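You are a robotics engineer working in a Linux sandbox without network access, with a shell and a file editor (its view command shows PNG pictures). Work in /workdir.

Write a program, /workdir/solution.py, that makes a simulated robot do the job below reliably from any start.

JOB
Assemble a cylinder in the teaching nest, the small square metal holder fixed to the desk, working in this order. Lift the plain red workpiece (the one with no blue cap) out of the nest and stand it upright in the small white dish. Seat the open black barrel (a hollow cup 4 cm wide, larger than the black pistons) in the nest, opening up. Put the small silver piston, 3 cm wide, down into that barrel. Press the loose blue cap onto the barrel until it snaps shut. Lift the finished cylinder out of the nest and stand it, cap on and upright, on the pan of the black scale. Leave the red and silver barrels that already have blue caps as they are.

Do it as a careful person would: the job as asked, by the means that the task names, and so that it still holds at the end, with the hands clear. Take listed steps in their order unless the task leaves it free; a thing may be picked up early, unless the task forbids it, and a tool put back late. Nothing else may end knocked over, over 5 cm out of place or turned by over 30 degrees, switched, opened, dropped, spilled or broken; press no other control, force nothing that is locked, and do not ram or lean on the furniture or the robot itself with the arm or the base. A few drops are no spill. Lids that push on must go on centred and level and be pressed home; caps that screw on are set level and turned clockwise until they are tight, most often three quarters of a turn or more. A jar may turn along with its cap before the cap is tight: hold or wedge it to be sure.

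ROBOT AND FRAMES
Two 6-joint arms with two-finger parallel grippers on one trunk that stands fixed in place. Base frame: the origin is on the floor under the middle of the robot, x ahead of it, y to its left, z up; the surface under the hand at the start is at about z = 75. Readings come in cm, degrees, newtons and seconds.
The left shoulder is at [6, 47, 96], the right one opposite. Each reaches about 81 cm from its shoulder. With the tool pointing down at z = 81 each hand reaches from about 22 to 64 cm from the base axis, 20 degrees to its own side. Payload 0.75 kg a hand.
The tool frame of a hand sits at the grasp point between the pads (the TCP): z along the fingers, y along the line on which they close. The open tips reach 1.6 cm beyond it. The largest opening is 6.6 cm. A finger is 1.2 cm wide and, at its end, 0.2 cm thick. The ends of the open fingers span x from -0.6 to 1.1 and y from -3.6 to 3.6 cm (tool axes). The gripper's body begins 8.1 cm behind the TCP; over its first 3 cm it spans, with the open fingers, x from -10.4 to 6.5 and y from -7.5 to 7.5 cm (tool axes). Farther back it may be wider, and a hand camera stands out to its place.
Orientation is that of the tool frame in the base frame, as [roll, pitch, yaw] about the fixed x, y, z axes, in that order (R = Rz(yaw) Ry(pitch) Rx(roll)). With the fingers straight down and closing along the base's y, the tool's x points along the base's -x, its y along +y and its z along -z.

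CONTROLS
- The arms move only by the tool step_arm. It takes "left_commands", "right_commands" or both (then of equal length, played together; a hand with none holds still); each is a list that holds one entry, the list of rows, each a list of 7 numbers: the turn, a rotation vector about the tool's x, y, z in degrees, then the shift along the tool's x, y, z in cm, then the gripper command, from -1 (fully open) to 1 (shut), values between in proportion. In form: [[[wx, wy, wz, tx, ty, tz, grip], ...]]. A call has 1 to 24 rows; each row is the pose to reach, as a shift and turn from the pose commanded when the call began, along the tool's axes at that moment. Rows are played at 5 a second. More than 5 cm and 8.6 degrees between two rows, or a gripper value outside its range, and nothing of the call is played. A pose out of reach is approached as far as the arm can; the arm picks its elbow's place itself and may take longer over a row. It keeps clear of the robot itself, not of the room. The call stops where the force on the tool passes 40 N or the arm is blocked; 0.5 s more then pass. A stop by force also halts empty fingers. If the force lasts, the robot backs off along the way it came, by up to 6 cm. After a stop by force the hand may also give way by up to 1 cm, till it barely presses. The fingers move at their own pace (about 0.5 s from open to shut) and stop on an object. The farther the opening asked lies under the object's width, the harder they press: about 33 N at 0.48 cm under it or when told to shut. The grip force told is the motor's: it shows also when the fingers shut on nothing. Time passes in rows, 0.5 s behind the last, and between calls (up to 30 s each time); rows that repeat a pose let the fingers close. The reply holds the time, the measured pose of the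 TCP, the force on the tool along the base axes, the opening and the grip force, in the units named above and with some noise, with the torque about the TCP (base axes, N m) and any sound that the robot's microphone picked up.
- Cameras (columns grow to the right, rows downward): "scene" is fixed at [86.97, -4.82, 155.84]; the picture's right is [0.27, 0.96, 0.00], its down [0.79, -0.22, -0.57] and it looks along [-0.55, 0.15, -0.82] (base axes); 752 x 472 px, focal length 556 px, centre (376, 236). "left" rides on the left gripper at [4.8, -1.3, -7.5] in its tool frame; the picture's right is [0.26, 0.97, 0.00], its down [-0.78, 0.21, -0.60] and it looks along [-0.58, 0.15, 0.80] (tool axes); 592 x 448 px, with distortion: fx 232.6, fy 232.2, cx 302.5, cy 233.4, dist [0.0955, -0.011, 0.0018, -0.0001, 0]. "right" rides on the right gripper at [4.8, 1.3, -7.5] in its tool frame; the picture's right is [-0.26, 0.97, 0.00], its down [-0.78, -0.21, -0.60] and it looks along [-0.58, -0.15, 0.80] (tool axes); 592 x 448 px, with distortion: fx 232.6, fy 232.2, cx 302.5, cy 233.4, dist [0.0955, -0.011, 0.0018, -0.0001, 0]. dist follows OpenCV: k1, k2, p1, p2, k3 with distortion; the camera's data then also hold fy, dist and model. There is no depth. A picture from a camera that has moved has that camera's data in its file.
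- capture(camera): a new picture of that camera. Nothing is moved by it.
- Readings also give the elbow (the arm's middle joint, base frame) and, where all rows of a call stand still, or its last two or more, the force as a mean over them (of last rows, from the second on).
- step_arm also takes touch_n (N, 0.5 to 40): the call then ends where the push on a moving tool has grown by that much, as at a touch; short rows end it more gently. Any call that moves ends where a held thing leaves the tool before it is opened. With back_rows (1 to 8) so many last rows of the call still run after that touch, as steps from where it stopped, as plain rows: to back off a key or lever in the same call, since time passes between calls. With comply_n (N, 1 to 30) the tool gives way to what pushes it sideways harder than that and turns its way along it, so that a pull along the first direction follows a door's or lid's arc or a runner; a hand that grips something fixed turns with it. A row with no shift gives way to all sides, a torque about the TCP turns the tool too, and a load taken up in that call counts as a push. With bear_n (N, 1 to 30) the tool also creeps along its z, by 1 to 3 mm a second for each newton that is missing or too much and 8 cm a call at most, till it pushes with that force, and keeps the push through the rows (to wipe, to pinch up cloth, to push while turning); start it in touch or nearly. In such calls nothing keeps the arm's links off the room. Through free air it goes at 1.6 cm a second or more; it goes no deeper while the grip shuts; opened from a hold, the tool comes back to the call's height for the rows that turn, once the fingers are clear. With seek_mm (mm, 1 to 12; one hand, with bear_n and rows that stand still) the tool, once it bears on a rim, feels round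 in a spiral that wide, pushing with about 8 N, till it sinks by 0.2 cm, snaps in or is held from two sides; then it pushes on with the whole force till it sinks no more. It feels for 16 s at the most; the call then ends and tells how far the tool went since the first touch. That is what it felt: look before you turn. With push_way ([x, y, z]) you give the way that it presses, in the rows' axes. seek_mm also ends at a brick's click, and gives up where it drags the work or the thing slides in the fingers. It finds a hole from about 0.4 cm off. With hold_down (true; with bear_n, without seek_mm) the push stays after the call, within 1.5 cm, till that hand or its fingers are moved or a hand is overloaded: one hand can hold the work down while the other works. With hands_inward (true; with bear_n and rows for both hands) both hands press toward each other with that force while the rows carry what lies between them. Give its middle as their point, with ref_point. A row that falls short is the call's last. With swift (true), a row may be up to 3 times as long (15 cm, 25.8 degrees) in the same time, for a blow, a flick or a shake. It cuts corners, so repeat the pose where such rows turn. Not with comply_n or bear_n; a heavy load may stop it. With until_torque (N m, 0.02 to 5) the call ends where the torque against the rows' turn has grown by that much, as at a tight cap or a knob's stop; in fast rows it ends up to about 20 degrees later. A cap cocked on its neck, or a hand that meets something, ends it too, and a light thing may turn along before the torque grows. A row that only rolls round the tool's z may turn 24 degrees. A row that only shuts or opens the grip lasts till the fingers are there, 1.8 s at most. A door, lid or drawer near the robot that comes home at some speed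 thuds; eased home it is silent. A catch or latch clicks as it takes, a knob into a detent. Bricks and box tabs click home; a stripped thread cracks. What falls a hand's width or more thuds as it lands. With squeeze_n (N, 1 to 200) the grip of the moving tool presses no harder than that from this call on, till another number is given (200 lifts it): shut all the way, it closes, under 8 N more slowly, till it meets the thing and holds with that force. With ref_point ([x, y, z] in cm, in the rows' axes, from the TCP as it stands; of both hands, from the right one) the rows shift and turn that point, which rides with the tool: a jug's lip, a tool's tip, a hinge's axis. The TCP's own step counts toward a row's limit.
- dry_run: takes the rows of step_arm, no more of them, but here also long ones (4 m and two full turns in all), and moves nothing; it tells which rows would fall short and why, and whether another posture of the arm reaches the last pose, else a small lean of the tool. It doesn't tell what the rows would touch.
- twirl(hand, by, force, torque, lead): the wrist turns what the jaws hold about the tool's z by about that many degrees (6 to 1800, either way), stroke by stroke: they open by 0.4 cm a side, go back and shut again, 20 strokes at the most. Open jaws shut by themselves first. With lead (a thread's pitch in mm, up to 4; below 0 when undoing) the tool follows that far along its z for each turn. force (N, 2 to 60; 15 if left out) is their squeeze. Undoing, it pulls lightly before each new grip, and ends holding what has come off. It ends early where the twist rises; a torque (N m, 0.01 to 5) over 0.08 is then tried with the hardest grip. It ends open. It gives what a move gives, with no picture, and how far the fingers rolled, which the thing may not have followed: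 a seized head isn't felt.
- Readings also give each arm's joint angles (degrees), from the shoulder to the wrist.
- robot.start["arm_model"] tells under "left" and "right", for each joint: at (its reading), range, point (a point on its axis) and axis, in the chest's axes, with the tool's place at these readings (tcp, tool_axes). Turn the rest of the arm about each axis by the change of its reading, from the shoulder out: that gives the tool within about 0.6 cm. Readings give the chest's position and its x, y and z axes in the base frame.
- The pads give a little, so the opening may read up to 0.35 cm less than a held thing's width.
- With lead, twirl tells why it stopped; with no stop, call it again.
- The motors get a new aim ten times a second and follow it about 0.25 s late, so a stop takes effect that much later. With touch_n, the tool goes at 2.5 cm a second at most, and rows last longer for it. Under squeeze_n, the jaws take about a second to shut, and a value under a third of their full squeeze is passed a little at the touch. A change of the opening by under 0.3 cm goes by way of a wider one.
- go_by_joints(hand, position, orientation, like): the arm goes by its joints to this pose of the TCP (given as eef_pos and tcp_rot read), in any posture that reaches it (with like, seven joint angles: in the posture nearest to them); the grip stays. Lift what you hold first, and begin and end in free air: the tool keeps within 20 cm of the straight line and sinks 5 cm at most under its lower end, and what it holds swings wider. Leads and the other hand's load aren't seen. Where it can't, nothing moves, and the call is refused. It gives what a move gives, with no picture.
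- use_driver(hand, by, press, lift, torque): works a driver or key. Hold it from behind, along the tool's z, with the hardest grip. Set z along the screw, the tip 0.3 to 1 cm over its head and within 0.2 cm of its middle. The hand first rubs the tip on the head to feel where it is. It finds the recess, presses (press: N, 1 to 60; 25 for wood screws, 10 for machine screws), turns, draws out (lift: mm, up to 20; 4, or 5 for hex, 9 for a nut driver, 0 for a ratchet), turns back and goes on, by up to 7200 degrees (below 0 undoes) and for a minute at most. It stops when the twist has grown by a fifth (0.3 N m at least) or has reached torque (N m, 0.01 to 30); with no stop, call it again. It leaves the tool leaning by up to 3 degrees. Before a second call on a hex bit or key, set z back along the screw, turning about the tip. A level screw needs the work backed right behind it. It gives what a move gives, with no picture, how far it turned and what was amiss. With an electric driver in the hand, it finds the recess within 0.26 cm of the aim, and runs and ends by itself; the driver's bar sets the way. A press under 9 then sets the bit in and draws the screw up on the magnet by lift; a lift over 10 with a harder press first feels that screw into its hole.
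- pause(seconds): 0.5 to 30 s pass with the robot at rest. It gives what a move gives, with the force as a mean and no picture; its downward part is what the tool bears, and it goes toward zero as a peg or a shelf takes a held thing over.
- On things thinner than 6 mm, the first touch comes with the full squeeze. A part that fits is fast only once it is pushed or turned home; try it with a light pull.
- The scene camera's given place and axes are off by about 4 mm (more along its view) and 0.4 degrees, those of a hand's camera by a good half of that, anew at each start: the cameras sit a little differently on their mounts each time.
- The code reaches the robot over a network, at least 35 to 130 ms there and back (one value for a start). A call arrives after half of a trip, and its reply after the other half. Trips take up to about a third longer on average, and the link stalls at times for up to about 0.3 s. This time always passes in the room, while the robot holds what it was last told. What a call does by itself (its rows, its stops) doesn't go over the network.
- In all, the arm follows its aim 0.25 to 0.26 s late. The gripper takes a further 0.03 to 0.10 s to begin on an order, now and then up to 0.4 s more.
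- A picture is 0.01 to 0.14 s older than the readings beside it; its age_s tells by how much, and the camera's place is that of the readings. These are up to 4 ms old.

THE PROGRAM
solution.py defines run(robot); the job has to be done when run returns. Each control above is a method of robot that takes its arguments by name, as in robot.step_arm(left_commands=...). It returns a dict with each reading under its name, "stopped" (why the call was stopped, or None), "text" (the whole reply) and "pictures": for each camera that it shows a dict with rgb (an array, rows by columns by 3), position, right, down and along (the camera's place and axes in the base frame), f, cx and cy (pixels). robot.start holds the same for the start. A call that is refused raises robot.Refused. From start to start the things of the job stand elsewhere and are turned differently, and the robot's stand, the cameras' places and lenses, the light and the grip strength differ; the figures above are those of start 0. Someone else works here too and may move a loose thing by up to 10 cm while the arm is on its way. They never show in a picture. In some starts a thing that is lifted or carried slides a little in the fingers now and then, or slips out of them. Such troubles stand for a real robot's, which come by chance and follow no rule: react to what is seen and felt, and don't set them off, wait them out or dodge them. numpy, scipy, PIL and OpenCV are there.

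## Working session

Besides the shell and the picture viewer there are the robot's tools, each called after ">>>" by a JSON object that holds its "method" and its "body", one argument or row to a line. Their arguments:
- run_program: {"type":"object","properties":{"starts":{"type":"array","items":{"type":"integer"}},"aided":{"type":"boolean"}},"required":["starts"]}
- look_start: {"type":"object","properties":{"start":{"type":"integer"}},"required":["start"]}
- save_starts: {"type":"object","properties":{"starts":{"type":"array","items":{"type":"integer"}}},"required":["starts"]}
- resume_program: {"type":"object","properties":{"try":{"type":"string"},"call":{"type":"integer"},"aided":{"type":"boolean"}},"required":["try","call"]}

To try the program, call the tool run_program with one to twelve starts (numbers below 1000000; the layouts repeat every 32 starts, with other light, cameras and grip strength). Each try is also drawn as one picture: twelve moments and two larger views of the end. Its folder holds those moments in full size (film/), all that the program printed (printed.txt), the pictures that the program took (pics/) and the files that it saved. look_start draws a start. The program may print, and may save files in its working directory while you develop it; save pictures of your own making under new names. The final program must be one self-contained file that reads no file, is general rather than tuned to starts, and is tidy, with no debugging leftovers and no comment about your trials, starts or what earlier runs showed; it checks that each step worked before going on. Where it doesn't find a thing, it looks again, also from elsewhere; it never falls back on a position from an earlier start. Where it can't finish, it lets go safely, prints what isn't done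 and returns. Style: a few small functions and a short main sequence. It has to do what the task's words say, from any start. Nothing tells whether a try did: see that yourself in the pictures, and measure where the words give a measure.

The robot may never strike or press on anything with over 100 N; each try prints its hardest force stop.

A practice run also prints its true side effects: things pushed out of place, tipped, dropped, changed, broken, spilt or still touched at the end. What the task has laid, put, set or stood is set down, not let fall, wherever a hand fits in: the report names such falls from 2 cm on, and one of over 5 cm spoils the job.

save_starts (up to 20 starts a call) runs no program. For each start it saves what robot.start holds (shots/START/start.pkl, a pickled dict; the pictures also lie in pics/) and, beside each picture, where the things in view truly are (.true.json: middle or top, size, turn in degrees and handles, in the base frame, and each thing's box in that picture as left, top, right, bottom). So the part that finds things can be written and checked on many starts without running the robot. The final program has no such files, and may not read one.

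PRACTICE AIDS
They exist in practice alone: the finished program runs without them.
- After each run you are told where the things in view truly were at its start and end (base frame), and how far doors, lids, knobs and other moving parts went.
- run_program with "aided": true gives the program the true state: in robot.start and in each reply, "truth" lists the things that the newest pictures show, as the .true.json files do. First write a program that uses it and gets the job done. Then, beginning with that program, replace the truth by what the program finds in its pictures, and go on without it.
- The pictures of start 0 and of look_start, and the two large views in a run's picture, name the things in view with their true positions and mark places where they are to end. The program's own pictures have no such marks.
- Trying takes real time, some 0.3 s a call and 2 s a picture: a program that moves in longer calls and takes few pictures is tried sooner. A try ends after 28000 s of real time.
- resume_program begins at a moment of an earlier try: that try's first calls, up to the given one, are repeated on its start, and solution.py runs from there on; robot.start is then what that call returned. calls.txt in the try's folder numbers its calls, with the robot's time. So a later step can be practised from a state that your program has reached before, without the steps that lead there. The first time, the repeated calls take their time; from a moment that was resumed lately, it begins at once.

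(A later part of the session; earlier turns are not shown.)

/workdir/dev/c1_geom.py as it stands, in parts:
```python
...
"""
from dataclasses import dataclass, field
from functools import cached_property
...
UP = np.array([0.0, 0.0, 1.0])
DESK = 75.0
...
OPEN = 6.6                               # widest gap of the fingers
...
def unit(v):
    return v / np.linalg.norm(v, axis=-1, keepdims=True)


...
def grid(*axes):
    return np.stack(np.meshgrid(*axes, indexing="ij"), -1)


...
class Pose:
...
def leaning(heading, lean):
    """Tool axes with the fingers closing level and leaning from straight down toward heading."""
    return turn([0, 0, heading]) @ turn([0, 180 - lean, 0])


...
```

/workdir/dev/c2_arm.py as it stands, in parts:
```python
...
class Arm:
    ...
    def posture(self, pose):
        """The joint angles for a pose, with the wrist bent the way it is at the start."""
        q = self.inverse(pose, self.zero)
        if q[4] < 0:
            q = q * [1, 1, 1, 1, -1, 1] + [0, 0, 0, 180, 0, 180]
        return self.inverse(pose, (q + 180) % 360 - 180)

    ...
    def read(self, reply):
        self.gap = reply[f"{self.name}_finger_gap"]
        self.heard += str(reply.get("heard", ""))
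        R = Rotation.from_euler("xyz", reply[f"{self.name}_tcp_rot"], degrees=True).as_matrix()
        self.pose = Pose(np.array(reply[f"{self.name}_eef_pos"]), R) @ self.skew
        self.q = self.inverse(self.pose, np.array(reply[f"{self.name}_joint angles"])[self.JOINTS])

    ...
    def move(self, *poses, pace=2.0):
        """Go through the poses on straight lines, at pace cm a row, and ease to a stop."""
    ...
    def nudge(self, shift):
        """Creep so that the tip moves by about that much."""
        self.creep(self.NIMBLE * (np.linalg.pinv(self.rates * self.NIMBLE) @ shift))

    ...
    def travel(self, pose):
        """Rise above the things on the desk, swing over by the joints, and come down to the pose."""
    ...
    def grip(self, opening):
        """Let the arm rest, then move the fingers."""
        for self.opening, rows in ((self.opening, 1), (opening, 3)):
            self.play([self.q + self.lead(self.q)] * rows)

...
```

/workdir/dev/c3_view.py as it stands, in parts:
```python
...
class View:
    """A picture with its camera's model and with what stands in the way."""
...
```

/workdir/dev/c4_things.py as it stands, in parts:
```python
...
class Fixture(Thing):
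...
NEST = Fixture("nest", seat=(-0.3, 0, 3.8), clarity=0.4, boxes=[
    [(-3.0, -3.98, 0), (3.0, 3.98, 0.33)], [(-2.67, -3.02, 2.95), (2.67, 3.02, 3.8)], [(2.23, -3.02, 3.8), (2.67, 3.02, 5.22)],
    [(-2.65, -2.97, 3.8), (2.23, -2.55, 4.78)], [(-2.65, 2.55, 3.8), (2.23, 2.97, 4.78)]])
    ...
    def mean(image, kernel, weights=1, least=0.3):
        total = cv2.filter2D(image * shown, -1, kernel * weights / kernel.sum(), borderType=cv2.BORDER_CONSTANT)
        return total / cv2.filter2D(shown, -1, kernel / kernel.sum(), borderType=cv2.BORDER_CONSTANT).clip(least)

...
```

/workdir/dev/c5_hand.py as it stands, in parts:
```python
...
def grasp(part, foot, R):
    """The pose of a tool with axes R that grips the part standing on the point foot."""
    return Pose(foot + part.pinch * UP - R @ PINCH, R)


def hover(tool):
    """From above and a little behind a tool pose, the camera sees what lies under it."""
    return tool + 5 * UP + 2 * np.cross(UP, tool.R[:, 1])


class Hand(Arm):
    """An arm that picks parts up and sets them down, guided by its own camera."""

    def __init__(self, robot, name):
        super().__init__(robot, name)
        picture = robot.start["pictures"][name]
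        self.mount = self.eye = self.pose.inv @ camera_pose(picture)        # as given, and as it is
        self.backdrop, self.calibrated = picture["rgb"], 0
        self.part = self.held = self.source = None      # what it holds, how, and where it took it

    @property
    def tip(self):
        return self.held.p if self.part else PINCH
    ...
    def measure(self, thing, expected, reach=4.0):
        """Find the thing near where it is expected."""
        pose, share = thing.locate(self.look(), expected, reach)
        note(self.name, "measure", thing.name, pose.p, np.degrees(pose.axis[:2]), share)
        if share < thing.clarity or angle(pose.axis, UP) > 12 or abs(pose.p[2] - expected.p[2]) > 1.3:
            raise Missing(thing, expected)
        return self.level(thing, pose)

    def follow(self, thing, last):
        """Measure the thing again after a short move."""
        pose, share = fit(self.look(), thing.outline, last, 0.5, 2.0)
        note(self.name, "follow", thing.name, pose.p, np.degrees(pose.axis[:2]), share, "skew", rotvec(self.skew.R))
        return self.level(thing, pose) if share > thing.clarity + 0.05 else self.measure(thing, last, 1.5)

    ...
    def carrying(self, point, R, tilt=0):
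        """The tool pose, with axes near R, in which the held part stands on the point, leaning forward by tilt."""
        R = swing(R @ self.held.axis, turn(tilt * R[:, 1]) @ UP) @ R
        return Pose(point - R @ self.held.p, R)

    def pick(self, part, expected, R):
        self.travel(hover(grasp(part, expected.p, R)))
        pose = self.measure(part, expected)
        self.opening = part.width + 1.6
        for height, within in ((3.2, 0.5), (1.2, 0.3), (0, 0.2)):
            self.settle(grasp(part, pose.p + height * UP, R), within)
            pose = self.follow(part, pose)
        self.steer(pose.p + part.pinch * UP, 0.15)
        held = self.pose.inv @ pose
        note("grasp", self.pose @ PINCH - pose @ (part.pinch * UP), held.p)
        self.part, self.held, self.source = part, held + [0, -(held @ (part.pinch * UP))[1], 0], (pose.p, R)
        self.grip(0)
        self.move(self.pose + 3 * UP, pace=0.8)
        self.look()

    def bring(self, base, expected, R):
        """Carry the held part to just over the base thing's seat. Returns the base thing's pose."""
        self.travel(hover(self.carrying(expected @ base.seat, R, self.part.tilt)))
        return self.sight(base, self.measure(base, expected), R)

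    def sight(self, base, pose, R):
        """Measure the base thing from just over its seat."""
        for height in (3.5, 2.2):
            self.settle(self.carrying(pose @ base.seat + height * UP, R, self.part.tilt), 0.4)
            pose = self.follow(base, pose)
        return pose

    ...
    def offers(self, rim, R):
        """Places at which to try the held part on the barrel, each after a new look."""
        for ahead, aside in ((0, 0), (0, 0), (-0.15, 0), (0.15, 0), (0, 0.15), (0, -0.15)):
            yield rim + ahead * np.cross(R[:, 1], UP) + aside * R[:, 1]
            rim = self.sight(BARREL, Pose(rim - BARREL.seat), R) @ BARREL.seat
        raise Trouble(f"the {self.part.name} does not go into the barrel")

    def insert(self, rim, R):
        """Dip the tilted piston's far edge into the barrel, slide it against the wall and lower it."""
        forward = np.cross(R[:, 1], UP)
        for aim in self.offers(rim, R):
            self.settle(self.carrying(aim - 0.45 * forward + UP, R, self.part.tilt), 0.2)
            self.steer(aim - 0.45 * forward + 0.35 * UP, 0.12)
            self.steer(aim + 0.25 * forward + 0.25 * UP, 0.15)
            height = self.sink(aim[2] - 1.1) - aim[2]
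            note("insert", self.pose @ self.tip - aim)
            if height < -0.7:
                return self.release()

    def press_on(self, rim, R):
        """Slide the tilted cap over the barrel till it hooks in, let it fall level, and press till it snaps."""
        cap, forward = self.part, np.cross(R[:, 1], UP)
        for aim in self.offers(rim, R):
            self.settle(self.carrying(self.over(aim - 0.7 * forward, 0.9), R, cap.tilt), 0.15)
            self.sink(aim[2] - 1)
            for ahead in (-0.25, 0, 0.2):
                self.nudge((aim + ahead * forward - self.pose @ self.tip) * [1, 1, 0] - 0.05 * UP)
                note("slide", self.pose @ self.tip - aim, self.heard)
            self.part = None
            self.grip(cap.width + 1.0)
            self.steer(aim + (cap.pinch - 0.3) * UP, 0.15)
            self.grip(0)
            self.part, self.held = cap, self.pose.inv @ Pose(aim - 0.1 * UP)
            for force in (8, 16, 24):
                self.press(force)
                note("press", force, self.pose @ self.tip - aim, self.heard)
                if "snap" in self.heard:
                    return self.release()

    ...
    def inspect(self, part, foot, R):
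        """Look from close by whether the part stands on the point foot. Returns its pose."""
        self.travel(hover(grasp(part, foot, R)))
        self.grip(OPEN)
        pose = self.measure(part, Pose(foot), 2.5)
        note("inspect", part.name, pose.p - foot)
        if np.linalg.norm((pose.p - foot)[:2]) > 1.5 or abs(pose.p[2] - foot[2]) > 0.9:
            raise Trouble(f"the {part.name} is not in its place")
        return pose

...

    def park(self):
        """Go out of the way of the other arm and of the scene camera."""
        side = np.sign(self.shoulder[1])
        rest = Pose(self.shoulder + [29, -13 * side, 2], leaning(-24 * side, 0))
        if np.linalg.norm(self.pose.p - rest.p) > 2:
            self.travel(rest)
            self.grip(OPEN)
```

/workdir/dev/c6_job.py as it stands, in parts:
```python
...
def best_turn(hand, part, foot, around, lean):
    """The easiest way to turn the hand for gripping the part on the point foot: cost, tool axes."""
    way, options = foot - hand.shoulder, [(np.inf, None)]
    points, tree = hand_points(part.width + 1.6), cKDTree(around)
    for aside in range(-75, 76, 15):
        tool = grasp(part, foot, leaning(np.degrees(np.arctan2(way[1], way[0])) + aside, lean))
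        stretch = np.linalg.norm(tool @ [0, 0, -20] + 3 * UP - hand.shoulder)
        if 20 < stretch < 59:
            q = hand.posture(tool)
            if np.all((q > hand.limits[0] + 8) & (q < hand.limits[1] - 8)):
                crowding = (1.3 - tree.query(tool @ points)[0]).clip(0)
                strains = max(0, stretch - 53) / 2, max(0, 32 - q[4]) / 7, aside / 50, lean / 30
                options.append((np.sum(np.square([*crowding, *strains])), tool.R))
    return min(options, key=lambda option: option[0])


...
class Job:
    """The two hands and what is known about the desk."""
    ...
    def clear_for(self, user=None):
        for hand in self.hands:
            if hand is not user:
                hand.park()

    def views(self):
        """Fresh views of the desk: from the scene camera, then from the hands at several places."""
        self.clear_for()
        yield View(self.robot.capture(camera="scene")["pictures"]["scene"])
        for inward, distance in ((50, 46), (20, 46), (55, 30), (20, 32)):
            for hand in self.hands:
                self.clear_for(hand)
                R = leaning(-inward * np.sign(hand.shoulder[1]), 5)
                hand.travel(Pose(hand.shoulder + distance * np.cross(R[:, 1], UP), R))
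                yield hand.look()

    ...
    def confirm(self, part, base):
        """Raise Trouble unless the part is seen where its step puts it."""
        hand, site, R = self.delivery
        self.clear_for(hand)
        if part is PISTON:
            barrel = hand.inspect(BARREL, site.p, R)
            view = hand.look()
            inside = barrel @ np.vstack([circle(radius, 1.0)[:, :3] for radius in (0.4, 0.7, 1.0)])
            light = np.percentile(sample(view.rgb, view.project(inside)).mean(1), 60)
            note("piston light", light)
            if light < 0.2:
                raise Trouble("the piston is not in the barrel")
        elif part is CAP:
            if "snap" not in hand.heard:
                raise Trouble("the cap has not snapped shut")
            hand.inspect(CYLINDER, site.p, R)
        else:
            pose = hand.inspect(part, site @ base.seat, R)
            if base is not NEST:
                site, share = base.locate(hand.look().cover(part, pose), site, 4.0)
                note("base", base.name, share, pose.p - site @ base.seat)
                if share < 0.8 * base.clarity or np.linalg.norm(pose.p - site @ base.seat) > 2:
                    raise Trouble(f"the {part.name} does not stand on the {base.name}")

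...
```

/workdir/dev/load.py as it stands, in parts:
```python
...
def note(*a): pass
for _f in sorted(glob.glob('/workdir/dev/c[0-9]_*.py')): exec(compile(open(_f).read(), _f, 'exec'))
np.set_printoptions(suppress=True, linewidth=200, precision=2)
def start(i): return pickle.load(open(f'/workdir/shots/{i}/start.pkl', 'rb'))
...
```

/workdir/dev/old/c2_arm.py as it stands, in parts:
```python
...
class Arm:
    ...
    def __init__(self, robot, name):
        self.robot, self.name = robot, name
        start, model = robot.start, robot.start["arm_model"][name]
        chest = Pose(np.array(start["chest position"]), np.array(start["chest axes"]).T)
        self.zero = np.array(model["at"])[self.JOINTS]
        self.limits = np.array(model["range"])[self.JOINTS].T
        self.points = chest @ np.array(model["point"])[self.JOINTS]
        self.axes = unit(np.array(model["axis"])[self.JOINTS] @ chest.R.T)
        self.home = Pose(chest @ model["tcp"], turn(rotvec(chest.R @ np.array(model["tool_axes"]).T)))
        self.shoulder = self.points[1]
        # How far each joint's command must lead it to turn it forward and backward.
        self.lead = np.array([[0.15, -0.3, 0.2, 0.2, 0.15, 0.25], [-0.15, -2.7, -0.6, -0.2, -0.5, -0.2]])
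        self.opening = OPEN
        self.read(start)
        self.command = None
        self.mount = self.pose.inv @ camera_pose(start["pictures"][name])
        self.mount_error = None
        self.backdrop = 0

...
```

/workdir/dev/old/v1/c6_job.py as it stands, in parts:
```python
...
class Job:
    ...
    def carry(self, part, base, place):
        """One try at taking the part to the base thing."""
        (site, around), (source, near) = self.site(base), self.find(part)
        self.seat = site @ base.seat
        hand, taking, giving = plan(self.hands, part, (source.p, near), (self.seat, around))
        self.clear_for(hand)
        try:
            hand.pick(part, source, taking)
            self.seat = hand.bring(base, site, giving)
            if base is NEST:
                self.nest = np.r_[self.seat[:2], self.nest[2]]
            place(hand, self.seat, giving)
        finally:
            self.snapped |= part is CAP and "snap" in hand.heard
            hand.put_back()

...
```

View /workdir/tmp/z.png

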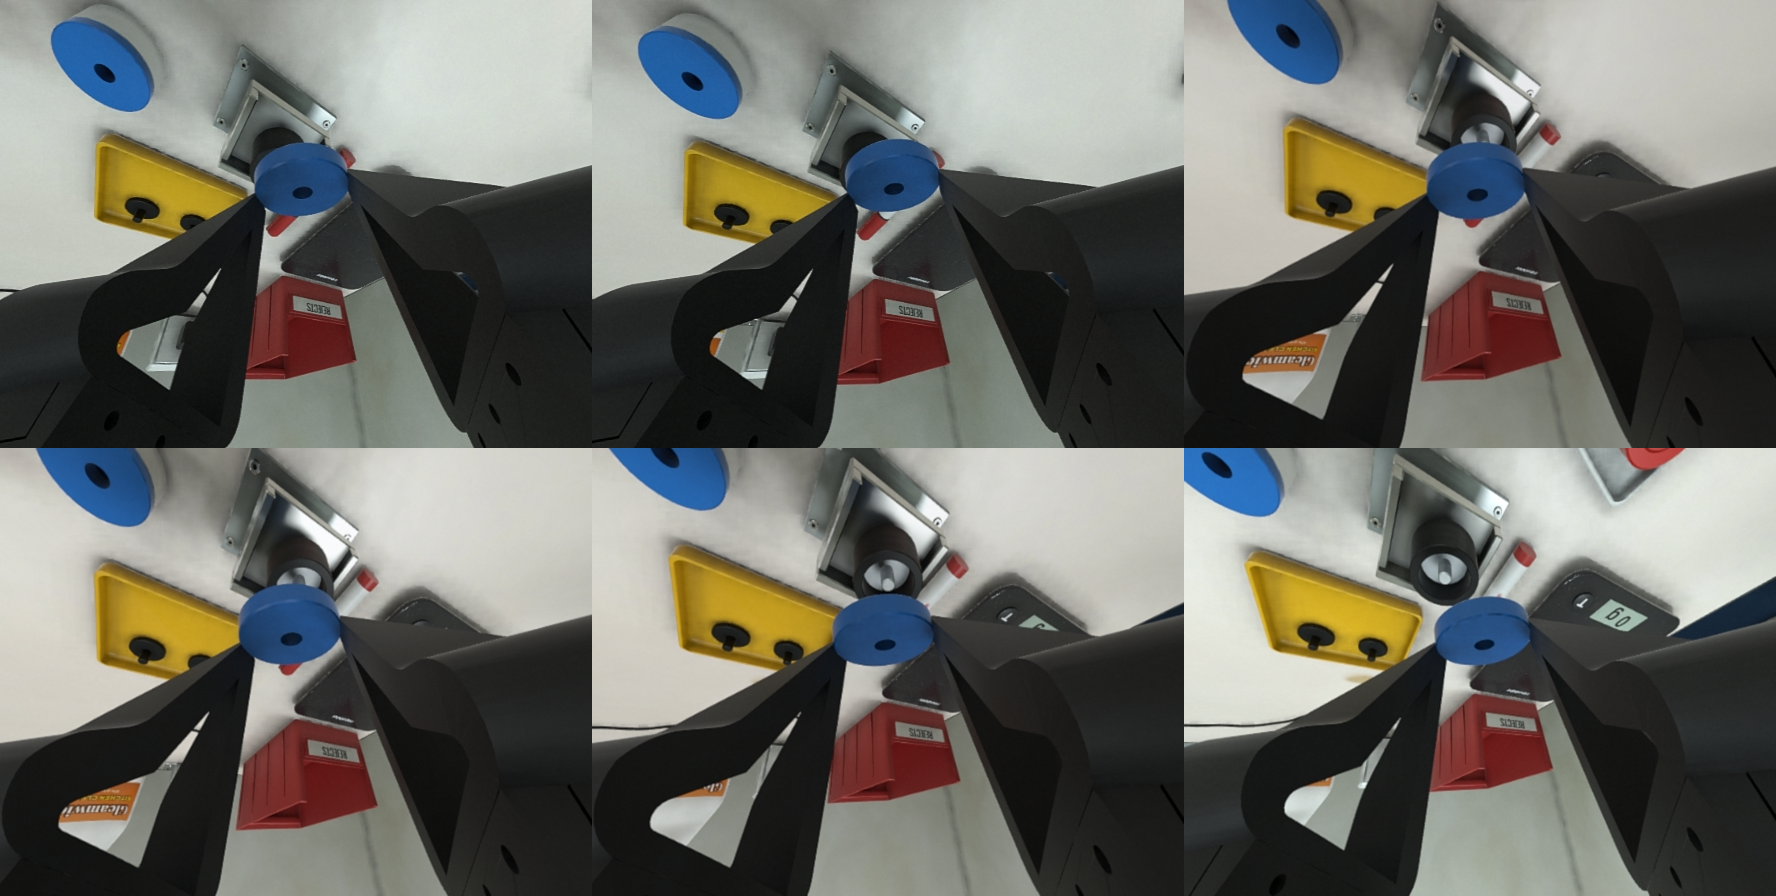

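```bash
cd /workdir && cat > tmp/sub.py <<'EOF'
def sub(path, old, new):
    s = open(path).read(); assert s.count(old) == 1, (path, old, s.count(old)); open(path, 'w').write(s.replace(old, new))
def between(path, a, b, new):
    s = open(path).read(); i = s.index(a); j = s.index(b, i) if b else len(s); open(path, 'w').write(s[:i] + new + s[j:])
G, A, V, T, H, J = ['/workdir/dev/' + n for n in 'c1_geom.py c2_arm.py c3_view.py c4_things.py c5_hand.py c6_job.py'.split()]
EOF
python3 - <<'EOF'
exec(open('tmp/sub.py').read())
between(H, 'def hover(', 'class Hand', '''def ahead(R):
    """The level direction in which a tool with axes R looks."""
    return unit(np.cross(R[:, 1], UP))


''')
sub(H, '''        self.part = self.held = self.source = None      # what it holds, how, and where it took it
''', '''        self.part = self.held = self.source = None      # what it holds, how, and where it took it
        side = np.sign(self.shoulder[1])
        self.stances = Pose(self.shoulder + [29, -13 * side, 2], leaning(-24 * side, 0)), self.pose
''')
sub(H, '''    def follow(self, thing, last):''', '''    def approach(self, thing, expected, tool, reach=4.0):
        """Measure the thing from above the tool pose, so that it shows between the fingers or beside the held part."""
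        tool = tool + (1.5 if self.part else -2) * ahead(tool.R)
        self.travel(tool + 5 * UP)
        try:
            return self.measure(thing, expected, reach)
        except Missing:
            self.move(tool + 9 * UP)
            return self.measure(thing, expected, 1.5 * reach)

    def follow(self, thing, last):''')
sub(H, '''        self.travel(hover(grasp(part, expected.p, R)))
        pose = self.measure(part, expected)
''', '''        pose = self.approach(part, expected, grasp(part, expected.p, R))
''')
sub(H, '''        self.travel(hover(self.carrying(expected @ base.seat, R, self.part.tilt)))
        return self.sight(base, self.measure(base, expected), R)
''', '''        return self.sight(base, self.approach(base, expected, self.carrying(expected @ base.seat, R, self.part.tilt)), R)
''')
sub(H, '''        self.travel(hover(grasp(part, foot, R)))
        self.grip(OPEN)
        pose = self.measure(part, Pose(foot), 2.5)
''', '''        self.opening = OPEN
        pose = self.approach(part, Pose(foot), grasp(part, foot, R), 2.5)
''')
sub(H, '''        for ahead, aside in ((0, 0), (0, 0), (-0.15, 0), (0.15, 0), (0, 0.15), (0, -0.15)):
            yield rim + ahead * np.cross(R[:, 1], UP) + aside * R[:, 1]''', '''        for beyond, aside in ((0, 0), (0, 0), (-0.2, 0), (0.2, 0), (0, 0.2), (0, -0.2)):
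            yield rim + beyond * ahead(R) + aside * R[:, 1]''')
sub(H, '''        forward = np.cross(R[:, 1], UP)
        for aim in''', '''        forward = ahead(R)
        for aim in''')
sub(H, 'cap, forward = self.part, np.cross(R[:, 1], UP)', 'cap, forward = self.part, ahead(R)')
sub(H, '''            for ahead in (-0.25, 0, 0.2):
                self.nudge((aim + ahead * forward''', '''            for beyond in (-0.25, 0, 0.2):
                self.nudge((aim + beyond * forward''')
between(H, '    def park(', None, '''    def park(self, stance=0):
        """Go out of the way, with open fingers. The first stance leaves the other arm the most room."""
        self.opening = OPEN
        if np.linalg.norm(self.pose.p - self.stances[stance].p) > 2:
            self.travel(self.stances[stance])

    def hides(self, stance, eye):
        """The share of the desk that the arm hides from the point eye in that stance."""
        rays = unit(grid(np.arange(25, 70, 5), np.arange(-25, 25, 5), [DESK]).reshape(-1, 3) - eye)
        wrist = self.stances[stance] @ [0, 0, -20]
        limb = np.linspace(wrist, [self.stances[stance].p, self.shoulder + 28 * UP], 5).reshape(-1, 1, 3)
        return (np.linalg.norm(np.cross(limb - eye, rays), axis=2) < 8).any(0).mean()
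''')
sub(J, '''        self.clear_for()
        yield View(self.robot.capture(camera="scene")["pictures"]["scene"])
''', '''        eye = np.array(self.robot.start["pictures"]["scene"]["position"])
        for stance in sorted((0, 1), key=lambda s: 0.05 * s + sum(hand.hides(s, eye) for hand in self.hands)):
            for hand in self.hands:
                hand.park(stance)
            yield View(self.robot.capture(camera="scene")["pictures"]["scene"])
''')
sub(J, 'distance * np.cross(R[:, 1], UP), R))', 'distance * ahead(R), R))')
sub(J, '''        if 20 < stretch < 59:
            q = hand.posture(tool)
            if np.all((q > hand.limits[0] + 8) & (q < hand.limits[1] - 8)):
                crowding = (1.3 - tree.query(tool @ points)[0]).clip(0)
                strains = max(0, stretch - 53) / 2, max(0, 32 - q[4]) / 7, aside / 50, lean / 30
                options.append((np.sum(np.square([*crowding, *strains])), tool.R))
''', '''        with suppress(Trouble):
            if 20 < stretch < 58 and np.all(np.abs((q := hand.posture(tool)) - hand.limits.mean(0)) < np.ptp(hand.limits, 0) / 2 - 8):
                crowding = (1.3 - tree.query(tool @ points)[0]).clip(0)
                strains = max(0, stretch - 53) / 2, max(0, 32 - q[4]) / 7, aside / 50, lean / 30
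                options.append((np.sum(np.square([*crowding, *strains])), tool.R))
''')
sub(G, 'from dataclasses import', 'from contextlib import suppress\nfrom dataclasses import')
sub(J, '''            if base is not NEST:
''', '''            if base is NEST:
                self.nest = pose.p * [1, 1, 0] + self.nest[2] * UP
            else:
''')
EOF
python3 - <<'EOF'
exec(open('/workdir/dev/load.py').read())
class Fake: Refused=KeyError
for i in range(20):
    r=Fake(); r.start=start(i); job=Job(r); eye=np.array(r.start['pictures']['scene']['position'])
    print(i, [round(sum(h.hides(s,eye) for h in job.hands),2) for s in (0,1)], end=' | ')
print(job.hands[0].limits)
EOF
cd /workdir; dev/build.sh dev/z_end.py
```

```text
0 [np.float64(0.0), np.float64(0.0)] | 1 [np.float64(0.93), np.float64(0.02)] | 2 [np.float64(0.01), np.float64(0.08)] | 3 [np.float64(0.0), np.float64(0.0)] | 4 [np.float64(0.0), np.float64(0.0)] | 5 [np.float64(0.0), np.float64(0.01)] | 6 [np.float64(0.03), np.float64(0.0)] | 7 [np.float64(0.0), np.float64(0.0)] | 8 [np.float64(0.0), np.float64(0.0)] | 9 [np.float64(0.0), np.float64(0.0)] | 10 [np.float64(0.03), np.float64(0.03)] | 11 [np.float64(0.03), np.float64(0.0)] | 12 [np.float64(0.09), np.float64(0.09)] | 13 [np.float64(0.0), np.float64(0.0)] | 14 [np.float64(0.0), np.float64(0.0)] | 15 [np.float64(0.0), np.float64(0.0)] | 16 [np.float64(0.0), np.float64(0.02)] | 17 [np.float64(0.01), np.float64(0.0)] | 18 [np.float64(0.0), np.float64(0.0)] | 19 [np.float64(0.0), np.float64(0.01)] | [[-175. -104.    2. -175. -105. -175.]
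 [ 175.   70.  178.  175.  126.  175.]]
```

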